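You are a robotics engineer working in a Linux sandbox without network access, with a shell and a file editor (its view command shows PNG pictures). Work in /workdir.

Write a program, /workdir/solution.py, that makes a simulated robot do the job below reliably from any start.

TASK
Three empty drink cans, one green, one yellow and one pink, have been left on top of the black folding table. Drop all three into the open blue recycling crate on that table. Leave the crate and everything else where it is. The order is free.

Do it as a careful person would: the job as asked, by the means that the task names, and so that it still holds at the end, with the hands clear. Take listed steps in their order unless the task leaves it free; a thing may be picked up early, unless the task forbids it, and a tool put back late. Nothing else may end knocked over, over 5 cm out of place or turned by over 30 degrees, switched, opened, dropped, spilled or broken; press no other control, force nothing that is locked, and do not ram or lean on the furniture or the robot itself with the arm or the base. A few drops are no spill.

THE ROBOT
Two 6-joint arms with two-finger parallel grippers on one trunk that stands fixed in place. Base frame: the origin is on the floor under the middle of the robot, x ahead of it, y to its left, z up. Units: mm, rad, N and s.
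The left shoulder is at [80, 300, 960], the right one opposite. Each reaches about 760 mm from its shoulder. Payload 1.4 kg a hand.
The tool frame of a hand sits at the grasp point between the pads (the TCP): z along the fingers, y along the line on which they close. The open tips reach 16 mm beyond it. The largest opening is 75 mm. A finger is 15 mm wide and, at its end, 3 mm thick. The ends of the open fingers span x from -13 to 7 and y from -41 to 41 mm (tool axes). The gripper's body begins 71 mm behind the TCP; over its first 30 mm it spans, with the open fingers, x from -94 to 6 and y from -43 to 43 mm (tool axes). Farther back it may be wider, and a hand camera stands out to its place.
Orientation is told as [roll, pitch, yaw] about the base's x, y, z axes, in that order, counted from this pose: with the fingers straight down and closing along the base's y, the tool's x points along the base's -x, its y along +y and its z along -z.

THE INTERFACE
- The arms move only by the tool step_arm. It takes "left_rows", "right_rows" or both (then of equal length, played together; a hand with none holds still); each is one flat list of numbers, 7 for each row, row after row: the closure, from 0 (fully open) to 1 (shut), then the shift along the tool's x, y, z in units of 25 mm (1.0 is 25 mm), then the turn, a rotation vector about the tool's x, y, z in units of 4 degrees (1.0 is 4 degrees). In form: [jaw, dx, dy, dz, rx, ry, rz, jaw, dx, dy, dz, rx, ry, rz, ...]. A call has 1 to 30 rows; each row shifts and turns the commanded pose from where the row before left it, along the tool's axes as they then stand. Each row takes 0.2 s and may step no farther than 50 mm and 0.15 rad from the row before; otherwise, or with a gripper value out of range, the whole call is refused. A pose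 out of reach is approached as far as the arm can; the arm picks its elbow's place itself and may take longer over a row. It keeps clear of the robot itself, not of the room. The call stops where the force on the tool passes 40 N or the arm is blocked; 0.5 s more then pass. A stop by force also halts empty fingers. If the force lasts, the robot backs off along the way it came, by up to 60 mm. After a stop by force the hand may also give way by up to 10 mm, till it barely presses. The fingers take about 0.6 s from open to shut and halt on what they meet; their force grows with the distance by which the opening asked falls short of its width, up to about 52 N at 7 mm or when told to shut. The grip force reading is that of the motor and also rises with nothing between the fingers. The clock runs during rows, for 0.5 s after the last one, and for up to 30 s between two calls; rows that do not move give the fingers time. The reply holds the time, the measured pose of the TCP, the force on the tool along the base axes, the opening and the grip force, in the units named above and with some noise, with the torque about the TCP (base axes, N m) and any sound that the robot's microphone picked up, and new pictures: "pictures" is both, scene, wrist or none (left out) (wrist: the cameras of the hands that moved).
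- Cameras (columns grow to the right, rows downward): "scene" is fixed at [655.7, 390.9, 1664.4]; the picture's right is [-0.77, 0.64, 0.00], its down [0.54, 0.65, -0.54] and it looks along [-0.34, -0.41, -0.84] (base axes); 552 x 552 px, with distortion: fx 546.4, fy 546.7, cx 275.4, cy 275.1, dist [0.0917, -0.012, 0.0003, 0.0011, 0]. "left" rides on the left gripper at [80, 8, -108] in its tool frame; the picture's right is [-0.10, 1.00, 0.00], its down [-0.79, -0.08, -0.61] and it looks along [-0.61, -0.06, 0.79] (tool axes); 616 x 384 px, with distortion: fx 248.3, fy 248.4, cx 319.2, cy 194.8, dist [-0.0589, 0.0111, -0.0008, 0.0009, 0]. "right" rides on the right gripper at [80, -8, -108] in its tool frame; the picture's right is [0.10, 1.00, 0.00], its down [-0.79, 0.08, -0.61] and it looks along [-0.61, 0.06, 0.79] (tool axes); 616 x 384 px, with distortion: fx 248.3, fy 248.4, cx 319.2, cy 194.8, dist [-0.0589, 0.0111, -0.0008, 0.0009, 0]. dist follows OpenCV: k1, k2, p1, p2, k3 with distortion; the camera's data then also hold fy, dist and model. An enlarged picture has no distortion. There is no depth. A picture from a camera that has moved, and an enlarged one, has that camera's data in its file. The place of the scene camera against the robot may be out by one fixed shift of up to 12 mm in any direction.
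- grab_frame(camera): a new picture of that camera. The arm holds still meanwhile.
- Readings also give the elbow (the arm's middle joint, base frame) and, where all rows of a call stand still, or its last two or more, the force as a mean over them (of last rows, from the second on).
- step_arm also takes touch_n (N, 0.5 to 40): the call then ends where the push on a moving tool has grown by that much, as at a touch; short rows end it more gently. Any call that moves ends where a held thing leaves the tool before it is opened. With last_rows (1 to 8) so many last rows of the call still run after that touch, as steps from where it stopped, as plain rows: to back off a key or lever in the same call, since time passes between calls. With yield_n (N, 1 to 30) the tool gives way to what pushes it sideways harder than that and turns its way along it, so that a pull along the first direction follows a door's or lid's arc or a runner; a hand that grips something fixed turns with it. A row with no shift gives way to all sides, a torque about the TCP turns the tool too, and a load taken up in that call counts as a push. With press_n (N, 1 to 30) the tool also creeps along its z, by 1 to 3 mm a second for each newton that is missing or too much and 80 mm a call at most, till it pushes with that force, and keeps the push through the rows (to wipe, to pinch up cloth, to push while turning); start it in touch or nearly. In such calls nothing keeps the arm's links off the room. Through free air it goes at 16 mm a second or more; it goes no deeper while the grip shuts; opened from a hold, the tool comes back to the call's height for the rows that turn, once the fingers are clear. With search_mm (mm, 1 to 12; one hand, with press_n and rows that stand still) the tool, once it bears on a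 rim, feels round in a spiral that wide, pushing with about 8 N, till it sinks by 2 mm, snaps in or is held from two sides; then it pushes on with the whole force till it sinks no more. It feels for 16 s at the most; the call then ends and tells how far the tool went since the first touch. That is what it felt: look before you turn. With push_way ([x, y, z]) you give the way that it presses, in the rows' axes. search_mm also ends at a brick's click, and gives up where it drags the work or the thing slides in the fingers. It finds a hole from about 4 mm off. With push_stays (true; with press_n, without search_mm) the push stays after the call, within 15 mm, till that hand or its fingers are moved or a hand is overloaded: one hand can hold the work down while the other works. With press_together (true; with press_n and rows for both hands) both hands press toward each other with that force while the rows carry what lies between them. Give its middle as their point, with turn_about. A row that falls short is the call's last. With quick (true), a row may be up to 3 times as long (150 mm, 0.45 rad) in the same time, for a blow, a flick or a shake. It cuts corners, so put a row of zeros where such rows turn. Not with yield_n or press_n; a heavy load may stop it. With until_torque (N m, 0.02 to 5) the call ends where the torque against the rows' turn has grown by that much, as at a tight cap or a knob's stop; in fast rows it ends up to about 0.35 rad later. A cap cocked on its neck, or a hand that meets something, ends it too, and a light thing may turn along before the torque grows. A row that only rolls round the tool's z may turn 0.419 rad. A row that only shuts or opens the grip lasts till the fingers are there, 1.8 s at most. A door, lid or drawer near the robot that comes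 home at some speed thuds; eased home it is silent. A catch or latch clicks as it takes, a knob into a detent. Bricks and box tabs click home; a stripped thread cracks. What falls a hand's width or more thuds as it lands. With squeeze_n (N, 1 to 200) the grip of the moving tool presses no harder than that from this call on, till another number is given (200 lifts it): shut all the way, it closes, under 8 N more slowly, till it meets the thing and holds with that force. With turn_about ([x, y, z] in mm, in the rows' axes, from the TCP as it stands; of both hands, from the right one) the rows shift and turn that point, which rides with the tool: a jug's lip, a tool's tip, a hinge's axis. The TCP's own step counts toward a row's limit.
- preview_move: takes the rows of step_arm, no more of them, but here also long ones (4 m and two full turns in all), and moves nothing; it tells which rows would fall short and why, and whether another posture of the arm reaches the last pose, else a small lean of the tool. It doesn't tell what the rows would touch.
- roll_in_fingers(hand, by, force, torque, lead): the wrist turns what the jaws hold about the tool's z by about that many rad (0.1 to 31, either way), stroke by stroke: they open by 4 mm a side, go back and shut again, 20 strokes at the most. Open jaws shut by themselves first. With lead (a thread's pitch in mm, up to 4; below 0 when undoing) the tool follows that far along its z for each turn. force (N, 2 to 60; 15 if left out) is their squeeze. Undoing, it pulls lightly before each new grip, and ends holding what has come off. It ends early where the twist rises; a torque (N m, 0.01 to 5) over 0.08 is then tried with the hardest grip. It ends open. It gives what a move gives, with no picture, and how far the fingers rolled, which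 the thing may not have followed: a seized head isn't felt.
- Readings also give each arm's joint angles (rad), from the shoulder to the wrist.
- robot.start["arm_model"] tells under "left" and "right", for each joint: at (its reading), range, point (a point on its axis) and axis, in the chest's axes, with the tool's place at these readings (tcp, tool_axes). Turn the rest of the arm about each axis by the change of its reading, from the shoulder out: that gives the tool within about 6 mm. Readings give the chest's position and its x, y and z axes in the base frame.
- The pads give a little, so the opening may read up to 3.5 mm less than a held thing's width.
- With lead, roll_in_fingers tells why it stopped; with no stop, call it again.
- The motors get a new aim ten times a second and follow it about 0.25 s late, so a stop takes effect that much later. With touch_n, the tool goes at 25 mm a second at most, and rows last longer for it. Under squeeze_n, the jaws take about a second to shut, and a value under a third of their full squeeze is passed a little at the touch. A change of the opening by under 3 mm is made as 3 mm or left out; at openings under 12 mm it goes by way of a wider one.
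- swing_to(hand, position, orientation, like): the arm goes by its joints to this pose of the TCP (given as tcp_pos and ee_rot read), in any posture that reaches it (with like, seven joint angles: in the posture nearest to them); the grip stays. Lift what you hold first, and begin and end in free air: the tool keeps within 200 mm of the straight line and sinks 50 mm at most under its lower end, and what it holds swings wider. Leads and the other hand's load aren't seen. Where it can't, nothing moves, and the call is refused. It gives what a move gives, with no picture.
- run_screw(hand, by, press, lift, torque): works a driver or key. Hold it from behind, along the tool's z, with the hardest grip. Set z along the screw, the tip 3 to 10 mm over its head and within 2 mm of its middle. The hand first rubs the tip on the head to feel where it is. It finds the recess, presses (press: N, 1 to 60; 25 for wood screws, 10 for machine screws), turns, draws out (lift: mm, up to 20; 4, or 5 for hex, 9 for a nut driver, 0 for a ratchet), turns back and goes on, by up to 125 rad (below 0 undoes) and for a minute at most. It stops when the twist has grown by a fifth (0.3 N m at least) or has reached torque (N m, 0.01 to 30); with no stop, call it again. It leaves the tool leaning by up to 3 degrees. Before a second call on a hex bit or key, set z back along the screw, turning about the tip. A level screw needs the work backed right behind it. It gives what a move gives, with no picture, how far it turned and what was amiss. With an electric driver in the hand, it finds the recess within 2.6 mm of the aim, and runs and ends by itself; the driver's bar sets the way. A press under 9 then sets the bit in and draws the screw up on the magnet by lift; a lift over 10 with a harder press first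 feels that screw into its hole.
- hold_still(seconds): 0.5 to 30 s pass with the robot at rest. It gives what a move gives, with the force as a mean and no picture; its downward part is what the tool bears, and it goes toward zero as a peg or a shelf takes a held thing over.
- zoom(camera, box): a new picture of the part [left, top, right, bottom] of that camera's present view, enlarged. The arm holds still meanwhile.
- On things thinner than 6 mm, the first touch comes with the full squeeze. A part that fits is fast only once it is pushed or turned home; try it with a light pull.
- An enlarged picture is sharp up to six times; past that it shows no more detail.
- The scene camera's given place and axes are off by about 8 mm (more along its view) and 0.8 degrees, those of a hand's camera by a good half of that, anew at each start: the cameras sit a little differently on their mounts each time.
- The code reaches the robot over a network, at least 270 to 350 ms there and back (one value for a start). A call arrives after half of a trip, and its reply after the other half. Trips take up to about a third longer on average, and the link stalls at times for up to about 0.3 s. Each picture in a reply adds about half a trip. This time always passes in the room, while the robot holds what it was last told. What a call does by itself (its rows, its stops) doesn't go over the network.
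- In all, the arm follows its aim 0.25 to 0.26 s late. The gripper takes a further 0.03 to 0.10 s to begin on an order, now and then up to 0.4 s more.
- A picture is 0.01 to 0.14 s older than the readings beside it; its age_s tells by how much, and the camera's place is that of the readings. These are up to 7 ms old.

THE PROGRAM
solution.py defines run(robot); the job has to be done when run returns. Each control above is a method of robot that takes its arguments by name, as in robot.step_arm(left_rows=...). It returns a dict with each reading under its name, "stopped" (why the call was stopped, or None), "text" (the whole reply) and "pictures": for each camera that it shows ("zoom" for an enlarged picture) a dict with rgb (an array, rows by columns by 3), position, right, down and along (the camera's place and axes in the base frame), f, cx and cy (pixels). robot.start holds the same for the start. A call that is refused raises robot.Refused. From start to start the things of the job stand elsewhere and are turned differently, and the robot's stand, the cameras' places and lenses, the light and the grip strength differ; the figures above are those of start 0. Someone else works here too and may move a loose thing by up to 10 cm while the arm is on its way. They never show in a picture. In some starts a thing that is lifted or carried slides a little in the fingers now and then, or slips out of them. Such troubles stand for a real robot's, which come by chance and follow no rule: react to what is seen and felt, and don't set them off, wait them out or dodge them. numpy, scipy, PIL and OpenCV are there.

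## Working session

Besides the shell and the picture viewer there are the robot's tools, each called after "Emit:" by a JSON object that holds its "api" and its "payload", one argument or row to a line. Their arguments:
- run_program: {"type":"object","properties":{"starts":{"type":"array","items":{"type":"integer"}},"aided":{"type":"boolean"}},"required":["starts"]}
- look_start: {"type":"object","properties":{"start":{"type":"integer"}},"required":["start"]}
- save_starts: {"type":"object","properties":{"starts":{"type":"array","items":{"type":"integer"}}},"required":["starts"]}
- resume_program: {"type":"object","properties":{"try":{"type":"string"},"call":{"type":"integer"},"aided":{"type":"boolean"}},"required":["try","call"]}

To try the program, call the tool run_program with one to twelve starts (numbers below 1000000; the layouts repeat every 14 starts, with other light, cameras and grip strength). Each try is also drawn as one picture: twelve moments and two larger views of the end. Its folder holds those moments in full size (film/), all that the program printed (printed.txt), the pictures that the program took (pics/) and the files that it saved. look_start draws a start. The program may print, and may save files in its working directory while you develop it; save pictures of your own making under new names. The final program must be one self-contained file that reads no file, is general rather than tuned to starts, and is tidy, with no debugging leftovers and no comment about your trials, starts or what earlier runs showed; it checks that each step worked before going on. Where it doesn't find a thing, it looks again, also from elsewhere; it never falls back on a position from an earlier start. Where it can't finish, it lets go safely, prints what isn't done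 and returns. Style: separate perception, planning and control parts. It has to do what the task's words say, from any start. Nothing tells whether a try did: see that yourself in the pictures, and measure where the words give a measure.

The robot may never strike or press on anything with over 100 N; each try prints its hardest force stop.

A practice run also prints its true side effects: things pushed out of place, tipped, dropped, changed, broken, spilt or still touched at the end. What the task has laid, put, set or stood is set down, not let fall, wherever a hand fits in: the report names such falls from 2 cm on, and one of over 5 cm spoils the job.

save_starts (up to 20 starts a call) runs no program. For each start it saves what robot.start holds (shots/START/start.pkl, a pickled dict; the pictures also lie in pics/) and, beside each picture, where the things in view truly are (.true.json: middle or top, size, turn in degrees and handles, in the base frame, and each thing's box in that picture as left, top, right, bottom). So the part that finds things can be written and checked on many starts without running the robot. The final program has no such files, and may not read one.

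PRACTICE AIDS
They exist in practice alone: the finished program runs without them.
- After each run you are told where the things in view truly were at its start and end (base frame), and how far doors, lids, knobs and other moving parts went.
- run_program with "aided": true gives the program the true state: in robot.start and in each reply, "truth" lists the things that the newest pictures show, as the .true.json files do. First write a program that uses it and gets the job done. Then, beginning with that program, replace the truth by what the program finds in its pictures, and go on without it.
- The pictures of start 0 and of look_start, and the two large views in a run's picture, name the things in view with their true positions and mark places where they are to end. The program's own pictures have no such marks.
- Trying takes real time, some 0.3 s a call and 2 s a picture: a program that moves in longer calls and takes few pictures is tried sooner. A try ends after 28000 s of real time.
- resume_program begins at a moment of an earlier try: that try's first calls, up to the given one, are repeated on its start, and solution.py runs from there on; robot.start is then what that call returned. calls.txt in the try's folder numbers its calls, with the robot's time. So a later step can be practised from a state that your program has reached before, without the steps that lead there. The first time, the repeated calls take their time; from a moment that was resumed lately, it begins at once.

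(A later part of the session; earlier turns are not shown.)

```bash
cd /workdir; python3 -c "
import pickle,numpy as np
from PIL import Image, ImageDraw
W=Image.new('RGB',(616*3,384*3))
for j,(i,c) in enumerate([(0,'left'),(1,'left'),(2,'left'),(2,'right'),(7,'right'),(12,'right'),(13,'left'),(16,'right'),(5,'left')]):
    s=pickle.load(open(f'shots/{i}/start.pkl','rb'))
    p=s['pictures'][c]
    im=Image.fromarray(p['rgb'])
    ImageDraw.Draw(im).text((5,5),f'{i} {c}',fill=(255,255,0))
    W.paste(im,(616*(j%3),384*(j//3)))
W.save(f'tmp/h.png')
for i in range(20):
    s=pickle.load(open(f'shots/{i}/start.pkl','rb'))
    p=s['pictures']['left'];q=s['pictures']['right']
    print(i,p['rgb'].shape,p['f'],p['fy'],p['cx'],p['cy'],p['dist'],p['model'],q['f'],q['cx'], s['pictures']['scene']['dist'], s['pictures']['scene']['model'])
for i in (0,14,1,15,2,16):
    import json
    print(i,[(t['name'],t.get('centre')) for t in json.load(open(f'shots/{i}/pics/000_scene.true.json'))['things']])
"; python3 -c "
import cv2,scipy,numpy,PIL;print(cv2.__version__,scipy.__version__,numpy.__version__,PIL.__version__)"; python3 -c "import matplotlib" ; python3 -c "import torch"; python3 -c "import sklearn"; which gcc g++
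```

```text
0 (384, 616, 3) 248.3 248.4 319.2 194.8 [-0.0589  0.0111 -0.0008  0.0009  0.    ] radial 248.3 319.2 [ 0.0917 -0.012   0.0003  0.0011  0.    ] radial
1 (384, 616, 3) 248.3 248.4 319.2 194.8 [-0.0589  0.0111 -0.0008  0.0009  0.    ] radial 248.3 319.2 [ 0.0917 -0.012   0.0003  0.0011  0.    ] radial
2 (384, 616, 3) 248.3 248.4 319.2 194.8 [-0.0589  0.0111 -0.0008  0.0009  0.    ] radial 248.3 319.2 [ 0.0917 -0.012   0.0003  0.0011  0.    ] radial
3 (384, 616, 3) 248.3 248.4 319.2 194.8 [-0.0589  0.0111 -0.0008  0.0009  0.    ] radial 248.3 319.2 [ 0.0917 -0.012   0.0003  0.0011  0.    ] radial
4 (384, 616, 3) 248.3 248.4 319.2 194.8 [-0.0589  0.0111 -0.0008  0.0009  0.    ] radial 248.3 319.2 [ 0.0917 -0.012   0.0003  0.0011  0.    ] radial
5 (384, 616, 3) 248.3 248.4 319.2 194.8 [-0.0589  0.0111 -0.0008  0.0009  0.    ] radial 248.3 319.2 [ 0.0917 -0.012   0.0003  0.0011  0.    ] radial
6 (384, 616, 3) 248.3 248.4 319.2 194.8 [-0.0589  0.0111 -0.0008  0.0009  0.    ] radial 248.3 319.2 [ 0.0917 -0.012   0.0003  0.0011  0.    ] radial
7 (384, 616, 3) 248.3 248.4 319.2 194.8 [-0.0589  0.0111 -0.0008  0.0009  0.    ] radial 248.3 319.2 [ 0.0917 -0.012   0.0003  0.0011  0.    ] radial
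8 (384, 616, 3) 248.3 248.4 319.2 194.8 [-0.0589  0.0111 -0.0008  0.0009  0.    ] radial 248.3 319.2 [ 0.0917 -0.012   0.0003  0.0011  0.    ] radial
9 (384, 616, 3) 248.3 248.4 319.2 194.8 [-0.0589  0.0111 -0.0008  0.0009  0.    ] radial 248.3 319.2 [ 0.0917 -0.012   0.0003  0.0011  0.    ] radial
10 (384, 616, 3) 248.3 248.4 319.2 194.8 [-0.0589  0.0111 -0.0008  0.0009  0.    ] radial 248.3 319.2 [ 0.0917 -0.012   0.0003  0.0011  0.    ] radial
11 (384, 616, 3) 248.3 248.4 319.2 194.8 [-0.0589  0.0111 -0.0008  0.0009  0.    ] radial 248.3 319.2 [ 0.0917 -0.012   0.0003  0.0011  0.    ] radial
12 (384, 616, 3) 248.3 248.4 319.2 194.8 [-0.0589  0.0111 -0.0008  0.0009  0.    ] radial 248.3 319.2 [ 0.0917 -0.012   0.0003  0.0011  0.    ] radial
13 (384, 616, 3) 248.3 248.4 319.2 194.8 [-0.0589  0.0111 -0.0008  0.0009  0.    ] radial 248.3 319.2 [ 0.0917 -0.012   0.0003  0.0011  0.    ] radial
14 (384, 616, 3) 248.3 248.4 319.2 194.8 [-0.0589  0.0111 -0.0008  0.0009  0.    ] radial 248.3 319.2 [ 0.0917 -0.012   0.0003  0.0011  0.    ] radial
15 (384, 616, 3) 248.3 248.4 319.2 194.8 [-0.0589  0.0111 -0.0008  0.0009  0.    ] radial 248.3 319.2 [ 0.0917 -0.012   0.0003  0.0011  0.    ] radial
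16 (384, 616, 3) 248.3 248.4 319.2 194.8 [-0.0589  0.0111 -0.0008  0.0009  0.    ] radial 248.3 319.2 [ 0.0917 -0.012   0.0003  0.0011  0.    ] radial
17 (384, 616, 3) 248.3 248.4 319.2 194.8 [-0.0589  0.0111 -0.0008  0.0009  0.    ] radial 248.3 319.2 [ 0.0917 -0.012   0.0003  0.0011  0.    ] radial
18 (384, 616, 3) 248.3 248.4 319.2 194.8 [-0.0589  0.0111 -0.0008  0.0009  0.    ] radial 248.3 319.2 [ 0.0917 -0.012   0.0003  0.0011  0.    ] radial
19 (384, 616, 3) 248.3 248.4 319.2 194.8 [-0.0589  0.0111 -0.0008  0.0009  0.    ] radial 248.3 319.2 [ 0.0917 -0.012   0.0003  0.0011  0.    ] radial
0 [('empty can', [454.0, -212.0, 805.0]), ('recycling crate', None), ('empty can', [500.0, -311.0, 805.0]), ('empty can', [472.0, 281.0, 801.0]), ('tray', [499.0, -320.0, 750.0]), ('bunch of bananas', [570.0, 480.0, 773.0]), ('recycling crate', [511.0, 35.0, 790.0])]
14 [('empty can', [454.0, -212.0, 805.0]), ('recycling crate', None), ('empty can', [500.0, -311.0, 805.0]), ('empty can', [472.0, 281.0, 801.0]), ('recycling crate', [511.0, 35.0, 790.0]), ('tray', [499.0, -320.0, 750.0])]
1 [('empty can', [382.0, -311.0, 805.0]), ('recycling crate', None), ('empty can', [409.0, -199.0, 805.0]), ('empty can', [362.0, 249.0, 801.0]), ('tray', [385.0, -320.0, 750.0]), ('recycling crate', [483.0, 44.0, 790.0]), ('jar', [625.0, -300.0, 800.0])]
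15 [('empty can', [382.0, -311.0, 805.0]), ('recycling crate', None), ('empty can', [409.0, -199.0, 805.0]), ('empty can', [362.0, 249.0, 801.0]), ('tray', [385.0, -320.0, 750.0]), ('bunch of bananas', [470.0, 480.0, 773.0]), ('recycling crate', [483.0, 44.0, 790.0])]
2 [('empty can', [359.0, -332.0, 805.0]), ('recycling crate', None), ('empty can', [527.0, -255.0, 805.0]), ('empty can', [377.0, 206.0, 801.0]), ('tray', [441.0, -370.0, 750.0]), ('bunch of bananas', [520.0, 430.0, 773.0]), ('recycling crate', [510.0, 6.0, 790.0])]
16 [('empty can', [359.0, -332.0, 805.0]), ('recycling crate', None), ('empty can', [527.0, -255.0, 805.0]), ('empty can', [377.0, 206.0, 801.0]), ('tray', [441.0, -370.0, 750.0]), ('bunch of bananas', [520.0, 430.0, 773.0]), ('recycling crate', [510.0, 6.0, 790.0]), ('jar', [681.0, -350.0, 800.0])]
4.12.0 1.16.1 2.3.5 12.3.0Traceback (most recent call last):
  File "<string>", line 1, in <module>
    import matplotlib
ModuleNotFoundError: No module named 'matplotlib'
Traceback (most recent call last):
  File "<string>", line 1, in <module>
    import torch
ModuleNotFoundError: No module named 'torch'
Traceback (most recent call last):
  File "<string>", line 1, in <module>
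    import sklearn
ModuleNotFoundError: No module named 'sklearn'
which: no gcc in (/usr/local/sbin:/usr/local/bin:/usr/sbin:/usr/bin:/sbin:/bin)
which: no g++ in (/usr/local/sbin:/usr/local/bin:/usr/sbin:/usr/bin:/sbin:/bin)
```

View /workdir/tmp/h.png

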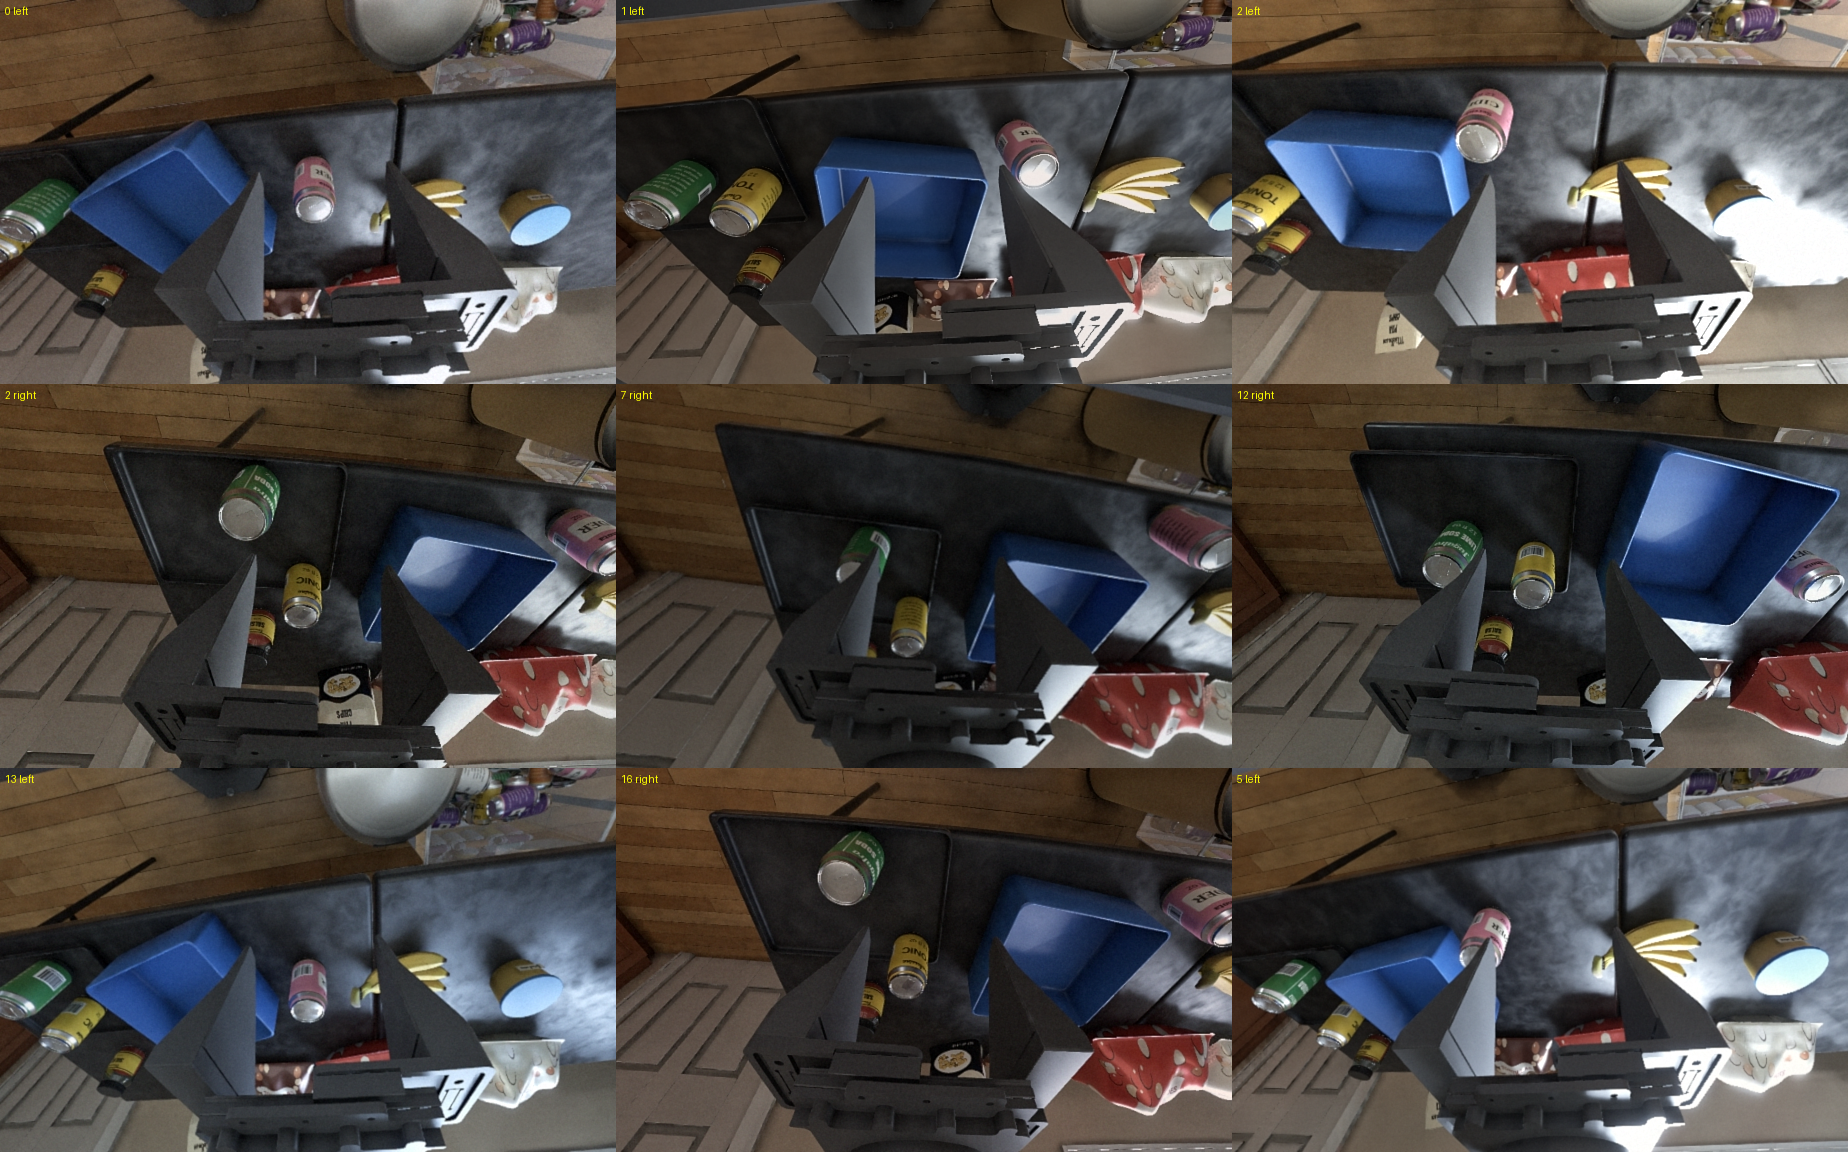

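```bash
cd /workdir; cat > solution.py <<'EOF'
import pickle
import numpy as np
from scipy.spatial.transform import Rotation as Rot
R0=np.diag([-1.,1,-1])
def pose(r,h):
    return np.array(r[h+'_tcp_pos']), Rot.from_euler('xyz',r[h+'_ee_rot']).as_matrix()@R0
def orient(yaw,tilt):
    return Rot.from_euler('xyz',[0,-tilt,yaw]).as_matrix()@R0
LOG=[]
class Arm:
    def __init__(s,robot,h):
        s.robot=robot;s.h=h;s.p,s.R=pose(robot.start,h);s.jaw=0
    def go(s,p,R=None,step=30,pics=None,hold=1,tag='',**kw):
        R=s.R if R is None else R
        p=np.array(p,float)
        rv=Rot.from_matrix(s.R.T@R).as_rotvec()
        n=int(max(1,np.ceil(np.linalg.norm(p-s.p)/step),np.ceil(np.linalg.norm(rv)/0.1)))
        rows=[];Rc=s.R
        for i in range(n):
            rows+=[s.jaw,*(Rc.T@(p-s.p)/n/25),*(rv/n/np.radians(4))]
            Rc=Rc@Rot.from_rotvec(rv/n).as_matrix()
        rows+=[s.jaw,0,0,0,0,0,0]*hold
        if pics: kw['pictures']=pics
        r=s.robot.step_arm(**{s.h+'_rows':[float(v) for v in rows]},**kw)
        s.p,s.R=p,R
        pm,Rm=pose(r,s.h)
        print(tag,s.h,'t',r['t'],'cmd',p.round(1),'err',(pm-p).round(1),'rot',np.degrees(Rot.from_matrix(Rm@R.T).as_rotvec()).round(1),'F',r[s.h+'_wrist_force'],'open',r[s.h+'_opening'],r[s.h+'_gripper_force'],r['stopped'],r[s.h+'_joint angles'])
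        LOG.append((tag,s.h,p,R,dict(r)))
        return r
def run(robot):
    print(robot.start['truth'])
    T=robot.start['truth']
    T=T['things'] if isinstance(T,dict) else T
    cans=[np.array(t['centre']) for t in T if t['name']=='empty can']
    crate=[np.array(t.get('centre',t.get('top'))) for t in T if t['name']=='recycling crate'][0]
    for h,sy in (('left',300),('right',-300)):
        a=Arm(robot,h);home=(a.p,a.R)
        c=min(cans,key=lambda c:np.hypot(c[0]-60,c[1]-sy))
        yaw=np.arctan2(c[1]-sy,c[0]-60)
        R=orient(yaw,np.radians(30))
        g=c+[0,0,31]
        for d in (180,120,75):
            r=a.go(g-d*R[:,2],R,pics='both' if d==75 else 'wrist',tag=f'd{d}')
        print(r['text'])
        for s in (1,1,1,1,-1,-1,-1,-1,-2,-2,3,3,-2):
            a.go(a.p+s*R[:,1],tag=f'lat{s}')
        a.go(a.p,pics='wrist',tag='still')
        a.go(g-130*R[:,2],R,tag='back')
        yaw=np.arctan2(crate[1]-sy,crate[0]-60)
        R=orient(yaw,np.radians(30))
        u=np.array([np.cos(yaw),np.sin(yaw),0])
        a.go(np.r_[crate[:2],980]-u*50,R,pics='both',tag='crate')
        R=orient(yaw,np.radians(0))
        a.go(np.r_[crate[:2],1000]-u*180,R,pics='both',tag='crate0')
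        a.jaw=1
        a.go(a.p,pics='wrist',hold=4,tag='shut')
        a.jaw=0
        a.go(*home,tag='home')
    pickle.dump(LOG,open('log.pkl','wb'))
EOF
```

```text
(no output)
```

Emit:
{"api": "run_program", "payload": {
  "starts": [0],
  "aided": true
}}

```text
start 0: the program ran to its end; ended at 70 s after 44 calls; force stops 0; side effects: none; picture: runs/002_start0/film.png
truly, at the start (base frame, mm): empty can middle [454.0, -212.0, 805.0], turned -13.0 degrees; recycling crate top [511.0, 35.0, 744.0], turned -71.0 degrees; empty can middle [500.0, -311.0, 805.0], turned 115.0 degrees; empty can middle [472.0, 281.0, 801.0], turned -153.0 degrees; tray middle [499.0, -320.0, 750.0], turned -90.0 degrees; bunch of bananas middle [570.0, 480.0, 773.0], turned -90.0 degrees; recycling crate middle [511.0, 35.0, 790.0], turned -71.0 degrees
truly, at the end (base frame, mm): empty can middle [509.0, -224.0, 805.0], turned -13.0 degrees; recycling crate top [511.0, 35.0, 744.0], turned -71.0 degrees; empty can middle [500.0, -311.0, 805.0], turned 115.0 degrees; empty can middle [472.0, 281.0, 801.0], turned -153.0 degrees; tray middle [499.0, -320.0, 750.0], turned -90.0 degrees; bunch of bananas middle [570.0, 480.0, 773.0], turned -90.0 degrees; recycling crate middle [511.0, 35.0, 790.0], turned -71.0 degrees
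truly, parts that move: kitchen trash can lid turns from 0 (shut) to 94 (open) degrees: -0 at the start, -0 to -0 on the way, -0 at the end
[0.1 0.1 0.2] F [0.2, -0.6, 0.3] open 74.9 0.1 None [0.229, 0.108, 0.0, 2.058, 0.452, 1.571, 0.007]
lat-1 right t 47.5 cmd [ 417.  -218.2  901. ] err [0.2 0.9 3.6] rot [0.1 0.1 0.1] F [-1.4, 0.0, 1.6] open 74.9 0.0 None [0.227, 0.108, 0.0, 2.059, 0.452, 1.571, 0.005]
lat-1 right t 48.7 cmd [ 417.2 -219.2  901. ] err [0.8 1.5 2.4] rot [ 0.3 -0.1  0. ] F [1.4, 1.1, 1.7] open 74.9 0.2 None [0.223, 0.108, 0.0, 2.065, 0.44, 1.569, 0.005]
lat-1 right t 49.9 cmd [ 417.4 -220.2  901. ] err [1.  0.9 1.9] rot [ 0.3 -0.3 -0. ] F [1.0, 0.9, 1.6] open 74.9 0.1 None [0.22, 0.108, 0.0, 2.066, 0.44, 1.569, 0.003]
lat-2 right t 51.1 cmd [ 417.8 -222.1  901. ] err [0.8 0.9 2. ] rot [ 0.2 -0.3 -0.1] F [1.7, 0.9, 2.8] open 74.9 0.1 None [0.215, 0.108, 0.0, 2.066, 0.44, 1.567, -0.002]
lat-2 right t 52.3 cmd [ 418.3 -224.1  901. ] err [0.6 1.9 2.1] rot [ 0.1 -0.2 -0.2] F [1.4, 1.0, 1.7] open 74.9 0.1 None [0.213, 0.108, 0.0, 2.066, 0.44, 1.567, -0.003]
lat3 right t 53.5 cmd [ 417.6 -221.2  901. ] err [ 1.1 -0.   2.1] rot [ 0.1 -0.2 -0. ] F [0.2, -1.1, 1.9] open 74.9 0.1 None [0.215, 0.108, 0.0, 2.066, 0.44, 1.567, -0.003]
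lat3 right t 54.7 cmd [ 417.  -218.2  901. ] err [ 1.1 -1.1  1.8] rot [ 0.1 -0.2  0.1] F [1.6, -0.8, 1.4] open 74.9 0.0 None [0.22, 0.108, 0.0, 2.066, 0.44, 1.569, 0.0]
lat-2 right t 55.9 cmd [ 417.4 -220.2  901. ] err [ 0.9 -0.1  1.8] rot [ 0.2 -0.1  0. ] F [0.8, 0.3, 0.8] open 74.9 0.0 None [0.218, 0.108, 0.0, 2.066, 0.44, 1.567, 0.0]
still right t 57.0 cmd [ 417.4 -220.2  901. ] err [ 0.9 -0.1  1.7] rot [ 0.2 -0.1  0. ] F [0.1, 0.3, 1.1] open 74.9 0.0 None [0.218, 0.108, 0.0, 2.066, 0.44, 1.567, 0.0]
back right t 58.6 cmd [ 390.6 -226.2  948.6] err [-0.5 -0.7 -5.2] rot [-0.1  0.7 -0. ] F [0.4, 0.5, -1.9] open 74.9 0.2 None [0.216, -0.033, 0.0, 2.04, 0.621, 1.569, -0.002]
crate right t 61.4 cmd [470.9   5.2 980. ] err [ 0.7 -0.1  1.9] rot [ 0.1 -0.3 -0.6] F [-6.5, -4.3, -1.8] open 74.9 0.1 None [0.639, 0.651, 0.0, 0.995, 0.965, 1.576, 0.007]
crate0 right t 63.7 cmd [ 366.5  -72.3 1000. ] err [17.3 12.9 -3.7] rot [ 3.2 -4.3  0.2] F [2.4, 2.0, 2.9] open 74.9 0.1 None [0.639, 0.665, 0.0, 0.857, 1.525, 1.571, -0.003]
shut right t 66.2 cmd [ 366.5  -72.3 1000. ] err [16.3 11.7 -4.7] rot [ 3.  -4.1 -0.1] F [2.1, 1.4, 0.4] open 0.0 39.9 None [0.637, 0.665, 0.0, 0.862, 1.529, 1.571, 0.002]
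home right t 70.3 cmd [ 244.6 -484.7 1029.8] err [ 14.5  12.1 -34. ] rot [ 2.6 -4.  -0.1] F [-2.2, 2.0, -1.4] open 74.9 0.0 None [-0.656, 0.068, 0.0, 1.682, 1.356, 1.501, -0.651]
```

```bash
cd /workdir; ls runs/002_start0 runs/002_start0/pics; cut -c1-230 runs/002_start0/printed.txt | head -60; head -5 runs/002_start0/calls.txt | cut -c1-300
```

```text
runs/002_start0:
calls.txt
film
film.png
log.pkl
pics
printed.txt
solution.py

runs/002_start0/pics:
000_left.json
000_left.png
000_right.json
000_right.png
000_scene.json
000_scene.png
001_left.json
001_left.png
002_left.json
002_left.png
003_left.json
003_left.png
003_scene.json
003_scene.png
019_left.json
019_left.png
022_left.json
022_left.png
022_scene.json
022_scene.png
023_left.json
023_left.png
023_scene.json
023_scene.png
024_left.json
024_left.png
027_right.json
027_right.png
028_right.json
028_right.png
029_right.json
029_right.png
029_scene.json
029_scene.png
045_right.json
045_right.png
048_right.json
048_right.png
048_scene.json
048_scene.png
049_right.json
049_right.png
049_scene.json
049_scene.png
050_right.json
050_right.png
[{'name': 'empty can', 'centre': [454.0, -212.0, 805.0], 'size': [66.0, 66.0, 122.0], 'yaw': -13.0, 'tilt': 0, 'foot_top_z': [744.0, 866.0]}, {'name': 'recycling crate', 'top': [511.0, 35.0, 744.0], 'size': [230.0, 230.0], 'yaw': 
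d180 left t 2.1 cmd [382.1 285.1 987.9] err [ 0.5  0.3 -0.4] rot [ 0.2  0.4 -0.1] F [2.3, 1.6, -0.4] open 74.9 0.1 None [0.045, -0.113, 0.0, 1.941, 0.798, 1.573, -0.003]
d120 left t 3.8 cmd [412.1 283.8 935.9] err [-0.4  0.5  3.9] rot [ 0.1 -0.5  0.1] F [0.0, 0.0, 2.4] open 74.9 0.0 None [0.045, 0.007, 0.0, 2.023, 0.578, 1.573, 0.0]
d75 left t 5.4 cmd [434.5 282.7 897. ] err [1.6 0.5 5.3] rot [ 0.1 -0.7  0. ] F [-0.9, 0.8, 2.3] open 74.9 0.0 None [0.045, 0.136, 0.0, 2.04, 0.431, 1.573, 0.0]
t: 5.4
left_tcp_pos: [436.1, 283.2, 902.3]
left_ee_rot: [0.002, -0.536, -0.047]
left_wrist_force: [-0.9, 0.8, 2.3]
left_torque: [0.0, 0.04, -0.02]
left_opening: 74.9
left_gripper_force: 0.0
left_joint angles: [0.045, 0.136, 0.0, 2.04, 0.431, 1.573, 0.0]
left_elbow: [116.0, 297.0, 1222.0]
right_tcp_pos: [244.7, -484.7, 1029.8]
right_ee_rot: [-0.012, 0.0, -0.002]
right_wrist_force: [0.7, 0.0, 0.5]
right_torque: [0.0, -0.01, 0.0]
right_opening: 74.9
right_gripper_force: 0.0
right_joint angles: [-0.674, 0.093, 0.0, 1.531, 1.511, 1.581, -0.672]
right_elbow: [95.0, -328.0, 1222.9]
left joints allow a turn about the tool's z of: [2.094, -2.094]
chest position: [-0.0, -0.2, 959.9]
chest axes: [[1.0, 0.0, 0.0], [0.0, 1.0, 0.0], [0.0, 0.0, 1.0]]
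lat1 left t 6.9 cmd [434.6 283.7 897. ] err [ 1.1 -0.1  4.2] rot [ 0.1 -0.5  0.1] F [-1.4, -0.1, 1.2] open 74.9 0.1 None [0.045, 0.14, 0.0, 2.04, 0.431, 1.573, 0.0]
lat1 left t 8.1 cmd [434.6 284.7 897. ] err [ 1.1 -0.6  4.1] rot [ 0.1 -0.5  0.2] F [-0.2, -0.3, 1.0] open 74.9 0.1 None [0.044, 0.14, 0.0, 2.04, 0.431, 1.573, 0.0]
lat1 left t 9.2 cmd [434.7 285.7 897. ] err [ 1.  -0.7  4.1] rot [ 0.1 -0.5  0.2] F [-0.9, -1.2, 1.8] open 74.9 0.1 None [0.04, 0.14, 0.0, 2.04, 0.431, 1.573, -0.002]
lat1 left t 10.4 cmd [434.7 286.7 897. ] err [ 1.1 -0.3  4.1] rot [ 0.2 -0.5  0.3] F [-0.4, -1.0, 1.0] open 74.9 0.0 None [0.037, 0.14, 0.0, 2.04, 0.431, 1.571, -0.003]
lat-1 left t 11.6 cmd [434.7 285.7 897. ] err [1.  0.4 4. ] rot [ 0.1 -0.4  0.3] F [-0.8, -1.3, 1.8] open 74.9 0.0 None [0.038, 0.14, 0.0, 2.04, 0.431, 1.573, -0.003]
lat-1 left t 12.8 cmd [434.6 284.7 897. ] err [0.8 0.7 4. ] rot [ 0.1 -0.4  0.2] F [0.1, -0.1, 1.0] open 74.9 0.1 None [0.04, 0.14, 0.0, 2.04, 0.429, 1.573, -0.003]
lat-1 left t 14.0 cmd [434.6 283.7 897. ] err [0.7 1.7 3.9] rot [ 0.1 -0.4  0.2] F [0.6, 0.3, 2.1] open 74.9 0.0 None [0.04, 0.14, 0.0, 2.04, 0.429, 1.573, -0.003]
lat-1 left t 15.2 cmd [434.5 282.7 897. ] err [-0.1  1.6  2.9] rot [ 0.2 -0.3  0.2] F [0.8, 0.7, 1.7] open 74.9 0.0 None [0.044, 0.14, 0.0, 2.044, 0.429, 1.573, -0.002]
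lat-2 left t 16.4 cmd [434.4 280.7 897. ] err [-0.   1.6  2.8] rot [ 0.1 -0.2  0. ] F [0.2, -0.5, 0.7] open 74.9 0.1 None [0.049, 0.14, 0.0, 2.044, 0.429, 1.573, 0.0]
lat-2 left t 17.6 cmd [434.4 278.7 897. ] err [-0.1  1.2  2.7] rot [-0.  -0.2 -0.2] F [-0.1, 1.2, -0.5] open 74.9 0.0 None [0.054, 0.14, 0.0, 2.044, 0.429, 1.574, 0.005]
lat3 left t 18.8 cmd [434.5 281.7 897. ] err [-0.2 -0.6  2.3] rot [-0.  -0.2  0. ] F [-0.4, 0.0, 1.0] open 74.9 0.0 None [0.051, 0.141, 0.0, 2.044, 0.429, 1.574, 0.005]
lat3 left t 20.0 cmd [434.6 284.7 897. ] err [-0.  -1.1  2.5] rot [ 0.1 -0.2  0.2] F [-1.6, -1.0, 1.4] open 74.9 0.0 None [0.045, 0.141, 0.0, 2.044, 0.429, 1.573, 0.002]
lat-2 left t 21.1 cmd [434.5 282.7 897. ] err [-0.1  0.2  2.3] rot [ 0.1 -0.2  0.1] F [-0.5, 0.3, 1.4] open 74.9 0.2 None [0.047, 0.141, 0.0, 2.044, 0.429, 1.574, 0.002]
still left t 22.3 cmd [434.5 282.7 897. ] err [-0.1  0.2  2.3] rot [ 0.1 -0.2  0.1] F [-0.2, -0.6, 1.8] open 74.9 0.1 None [0.047, 0.141, 0.0, 2.044, 0.429, 1.574, 0.002]
back left t 23.9 cmd [407.1 284.  944.6] err [-0.4 -0.2 -3.5] rot [0.1 0.5 0.1] F [-0.2, 0.7, -1.8] open 74.9 0.0 None [0.049, 0.002, 0.0, 2.018, 0.607, 1.574, 0.002]
crate left t 26.5 cmd [467.9  60.3 980. ] err [-0.1  1.3  1.8] rot [ 0.  -0.4  0.4] F [-4.9, 2.8, -1.7] open 74.9 0.0 None [0.531, 0.459, 0.0, 1.293, 0.859, 1.576, 0.003]
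crate0 left t 29.0 cmd [ 355.8  126.2 1000. ] err [-0.2  0.6 -0.8] rot [ 0.1 -0.1 -0.2] F [-1.9, 1.4, -1.5] open 74.9 0.1 None [0.532, 0.464, 0.0, 1.175, 1.503, 1.574, -0.002]
shut left t 31.5 cmd [ 355.8  126.2 1000. ] err [-0.2  0.6 -0.3] rot [ 0.1 -0.1 -0.2] F [-2.1, 1.9, -0.7] open 0.0 39.8 None [0.532, 0.464, 0.0, 1.171, 1.506, 1.574, -0.002]
home left t 34.0 cmd [ 305.8  300.  1030.8] err [ 1.7 -1.7 -2. ] rot [ 0.1  0.1 -0.2] F [4.9, 0.0, 2.4] open 74.9 0.1 None [0.012, 0.091, 0.0, 1.538, 1.515, 1.578, 0.0]
d180 right t 37.0 cmd [ 366.2 -231.6  991.9] err [-0.5  0.4  4.1] rot [ 0.3 -0.1  0.3] F [0.6, 0.6, 1.3] open 74.9 0.1 None [0.218, -0.159, 0.0, 1.95, 0.824, 1.564, -0.003]
d120 right t 38.5 cmd [ 395.4 -225.1  939.9] err [0.7 0.7 3.5] rot [ 0.3 -0.1  0.3] F [1.4, 0.4, 2.7] open 74.9 0.0 None [0.218, -0.021, 0.0, 2.033, 0.602, 1.564, -0.002]
d75 right t 40.1 cmd [ 417.4 -220.2  901. ] err [1.  0.7 5.4] rot [ 0.3 -0.1  0.2] F [-0.2, 0.6, 1.5] open 74.9 0.0 None [0.218, 0.105, 0.0, 2.058, 0.454, 1.564, -0.002]
t: 40.1
left_tcp_pos: [307.3, 298.6, 1028.6]
left_ee_rot: [0.007, 0.002, -0.011]
left_wrist_force: [2.7, 0.0, 1.3]
left_torque: [-0.01, -0.02, -0.01]
left_opening: 74.9
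left_gripper_force: 0.0
left_joint angles: [0.01, 0.089, 0.0, 1.538, 1.515, 1.578, 0.0]
left_elbow: [103.8, 300.1, 1223.0]
right_tcp_pos: [418.4, -219.5, 906.4]
right_ee_rot: [0.005, -0.527, 0.22]
right_wrist_force: [-0.2, 0.6, 1.5]
right_torque: [0.02, 0.05, 0.0]
right_opening: 74.9
1 2.1 s step_arm
2 3.8 s step_arm
3 5.4 s step_arm
4 6.9 s step_arm
5 8.1 s step_arm
```

View /workdir/runs/002_start0/film.png

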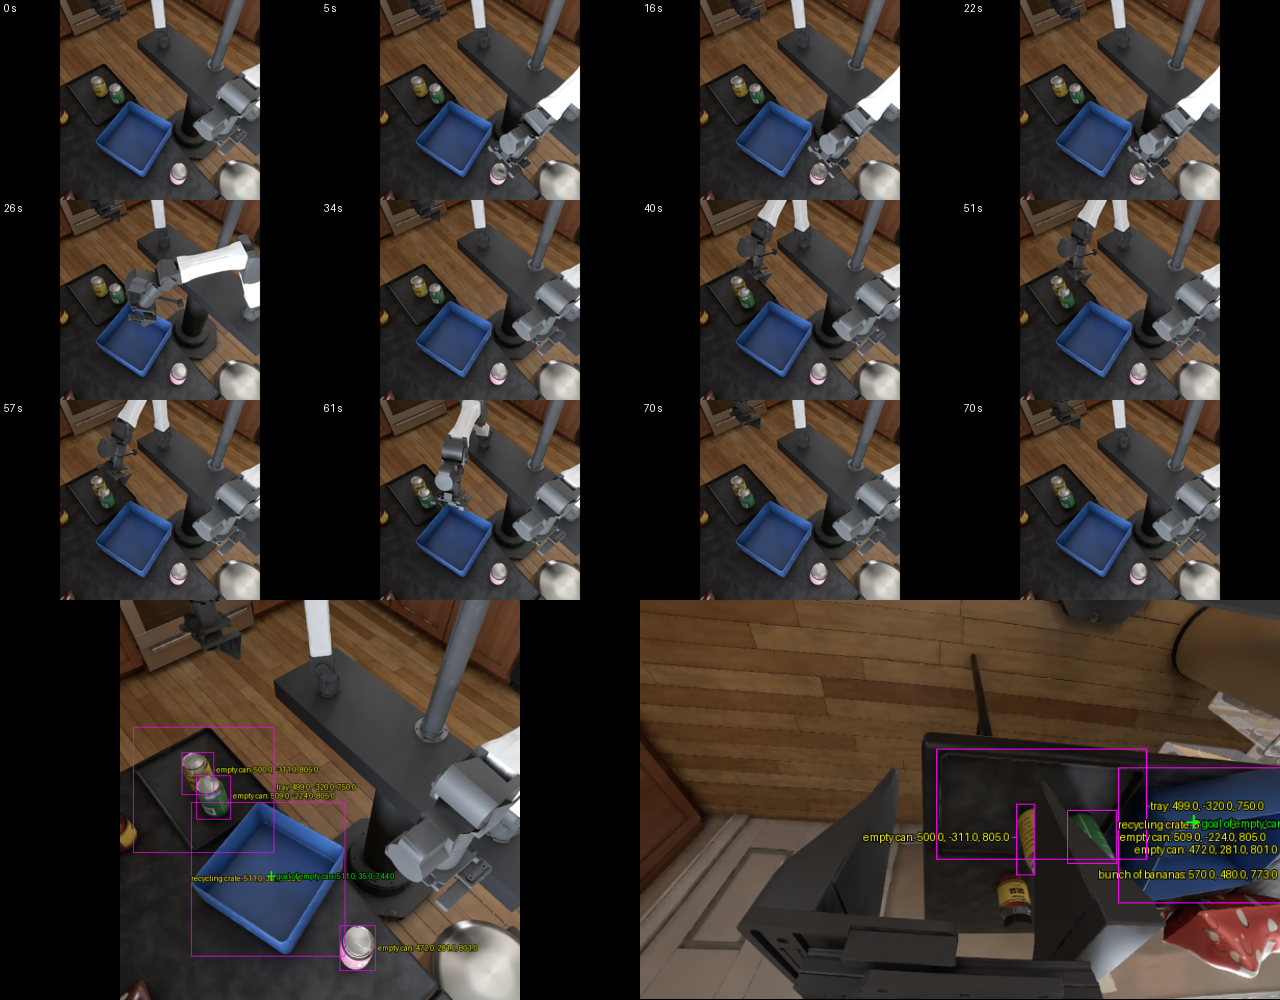

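```bash
cd /workdir; cat > tmp/mont.py <<'EOF'
import sys
from PIL import Image, ImageDraw
def mont(files,out,cols=3,scale=1):
    ims=[Image.open(f).convert('RGB') for f in files]
    w=int(max(i.width for i in ims)*scale);h=int(max(i.height for i in ims)*scale)
    W=Image.new('RGB',(w*cols,h*((len(ims)+cols-1)//cols)))
    for j,(im,f) in enumerate(zip(ims,files)):
        im=im.resize((int(im.width*scale),int(im.height*scale)),Image.LANCZOS)
        ImageDraw.Draw(im).text((4,4),'/'.join(f.split('/')[-3:]),fill=(255,255,0))
        W.paste(im,(w*(j%cols),h*(j//cols)))
    W.save(out)
if __name__=='__main__':
    mont(sys.argv[4:],sys.argv[1],int(sys.argv[2]),float(sys.argv[3]))
EOF
P=runs/002_start0/pics; python3 tmp/mont.py tmp/a.png 3 1 $P/001_left.png $P/002_left.png $P/003_left.png $P/022_left.png $P/023_left.png $P/024_left.png $P/027_right.png $P/029_right.png $P/048_right.png; python3 -c "
import pickle
L=pickle.load(open('runs/002_start0/log.pkl','rb'))
for l in L:
    if l[0]=='crate0': print(l[4]['text'][-600:]); print(l[4].keys())
print(L[2][4]['truth'])
"
```

```text
_opening: 74.9
left_gripper_force: 0.1
left_joint angles: [0.532, 0.464, 0.0, 1.175, 1.503, 1.574, -0.002]
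left_elbow: [179.0, 230.0, 1195.9]
right_tcp_pos: [244.7, -484.7, 1029.8]
right_ee_rot: [-0.012, 0.0, -0.002]
right_wrist_force: [-0.6, -0.6, 0.6]
right_torque: [-0.06, 0.04, 0.0]
right_opening: 74.9
right_gripper_force: 0.0
right_joint angles: [-0.674, 0.093, 0.0, 1.531, 1.511, 1.581, -0.67]
right_elbow: [95.0, -328.0, 1222.9]
left joints allow a turn about the tool's z of: [2.094, -2.094]
chest position: [-0.0, -0.2, 959.9]
chest axes: [[1.0, 0.0, 0.0], [0.0, 1.0, 0.0], [0.0, 0.0, 1.0]]
dict_keys(['stopped', 'text', 't', 'left_tcp_pos', 'left_ee_rot', 'left_wrist_force', 'left_torque', 'left_opening', 'left_gripper_force', 'left_joint angles', 'left_elbow', 'right_tcp_pos', 'right_ee_rot', 'right_wrist_force', 'right_torque', 'right_opening', 'right_gripper_force', 'right_joint angles', 'right_elbow', "left joints allow a turn about the tool's z of", 'chest position', 'chest axes', 'truth', 'pictures'])
t_tcp_pos: [383.8, -59.4, 996.3]
right_ee_rot: [0.0, -0.094, 0.642]
right_wrist_force: [2.4, 2.0, 2.9]
right_torque: [0.06, -0.02, 0.07]
right_opening: 74.9
right_gripper_force: 0.1
right_joint angles: [0.639, 0.665, 0.0, 0.857, 1.525, 1.571, -0.003]
right_elbow: [207.0, -191.1, 1167.9]
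right hand out of reach, approached as far as the arm can: row 6 (row 6: joint 4 at its end (1 is at the shoulder); short by 20.0 mm and 0.087 rad)
right joints allow a turn about the tool's z of: [2.094, -2.094]
chest position: [-0.0, -0.2, 959.9]
chest axes: [[1.0, 0.0, 0.0], [0.0, 1.0, 0.0], [0.0, 0.0, 1.0]]
dict_keys(['stopped', 'text', 't', 'left_tcp_pos', 'left_ee_rot', 'left_wrist_force', 'left_torque', 'left_opening', 'left_gripper_force', 'left_joint angles', 'left_elbow', 'right_tcp_pos', 'right_ee_rot', 'right_wrist_force', 'right_torque', 'right_opening', 'right_gripper_force', 'right_joint angles', 'right_elbow', 'right hand out of reach, approached as far as the arm can', "right joints allow a turn about the tool's z of", 'chest position', 'chest axes', 'truth', 'pictures'])
[{'name': 'empty can', 'centre': [454.0, -212.0, 805.0], 'size': [66.0, 66.0, 122.0], 'yaw': -13.0, 'tilt': 0, 'foot_top_z': [744.0, 866.0]}, {'name': 'recycling crate', 'top': [511.0, 35.0, 744.0], 'size': [230.0, 230.0], 'yaw': -71.0}, {'name': 'empty can', 'centre': [500.0, -311.0, 805.0], 'size': [66.0, 66.0, 122.0], 'yaw': 115.0, 'tilt': 0, 'foot_top_z': [744.0, 866.0]}, {'name': 'empty can', 'centre': [472.0, 281.0, 801.0], 'size': [66.0, 66.0, 122.0], 'yaw': -153.0, 'tilt': 0, 'foot_top_z': [740.0, 862.0]}, {'name': 'bunch of bananas', 'centre': [570.0, 480.0, 773.0], 'size': [180.0, 123.0, 66.0], 'yaw': -90.0, 'tilt': 0, 'foot_top_z': [740.0, 806.0]}, {'name': 'recycling crate', 'centre': [511.0, 35.0, 790.0], 'size': [250.0, 250.0, 100.0], 'yaw': -71.0, 'tilt': 0, 'foot_top_z': [740.0, 840.0]}, {'name': 'tray', 'centre': [499.0, -320.0, 750.0], 'size': [340.0, 250.0, 20.0], 'yaw': -90.0, 'tilt': 0, 'foot_top_z': [740.0, 760.0]}, {'name': 'kitchen trash can lid', 'centre': [224.0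, 500.0, 593.0], 'handles': [[78.0, 500.0, 581.0]], 'moves': 'turns', 'axis': [0.0, 1.0, 0.0], 'pivot': [360.0, 500.0, 579.0], 'now': -0.0, 'shut_open': [0.0, 94.0]}]
```

View /workdir/tmp/a.png

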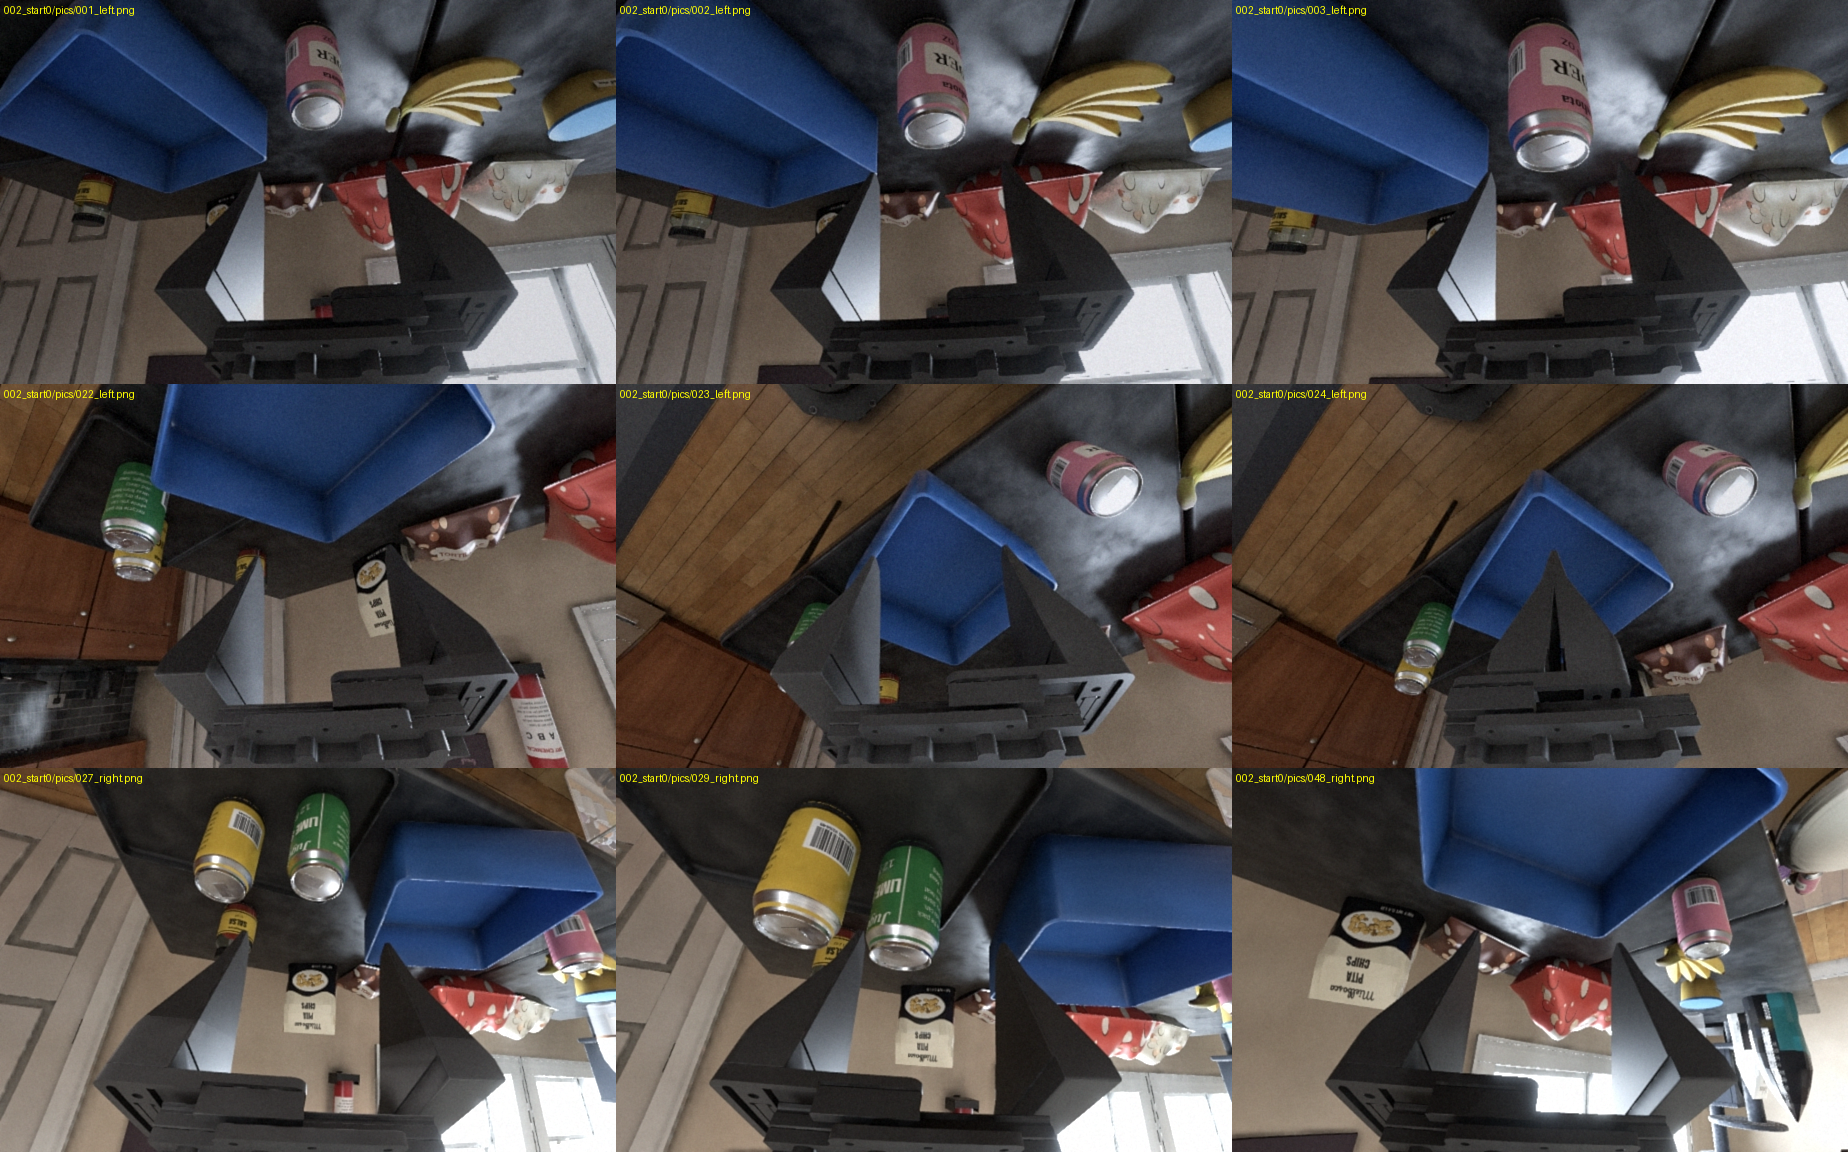

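```bash
cd /workdir; python3 -c "
from PIL import Image
P='runs/002_start0/pics/'
a=Image.open(P+'003_left.png').crop((230,0,410,200)).resize((900,1000),Image.BICUBIC)
b=Image.open(P+'029_right.png').crop((130,15,340,215)).resize((1050,1000),Image.BICUBIC)
W=Image.new('RGB',(1950,1000));W.paste(a,(0,0));W.paste(b,(900,0));W=W.point(lambda v:255*(v/255)**0.7);W.save('tmp/a.png')
import cv2,numpy as np,glob
for h in ('left','right'):
    G=0
    fs=[f for f in sorted(glob.glob(P+f'*_{h}.png')) if '024' not in f and '050' not in f]
    Gs=[]
    for f in fs:
        im=np.log(cv2.GaussianBlur(cv2.imread(f).astype(np.float32),(0,0),0.8)+15)
        g=np.sqrt((cv2.Sobel(im,-1,1,0)**2+cv2.Sobel(im,-1,0,1)**2).sum(2))
        Gs.append(np.minimum(g,1.2))
    G=np.mean(Gs,0)
    cv2.imwrite(f'tmp/g_{h}.png',cv2.resize(np.clip(G[140:,80:560]*255/1.0,0,255).astype(np.uint8),None,fx=3,fy=3,interpolation=cv2.INTER_CUBIC))
"; python3 tmp/mont.py tmp/b.png 1 1 tmp/g_left.png tmp/g_right.png
```

```text
(no output)
```

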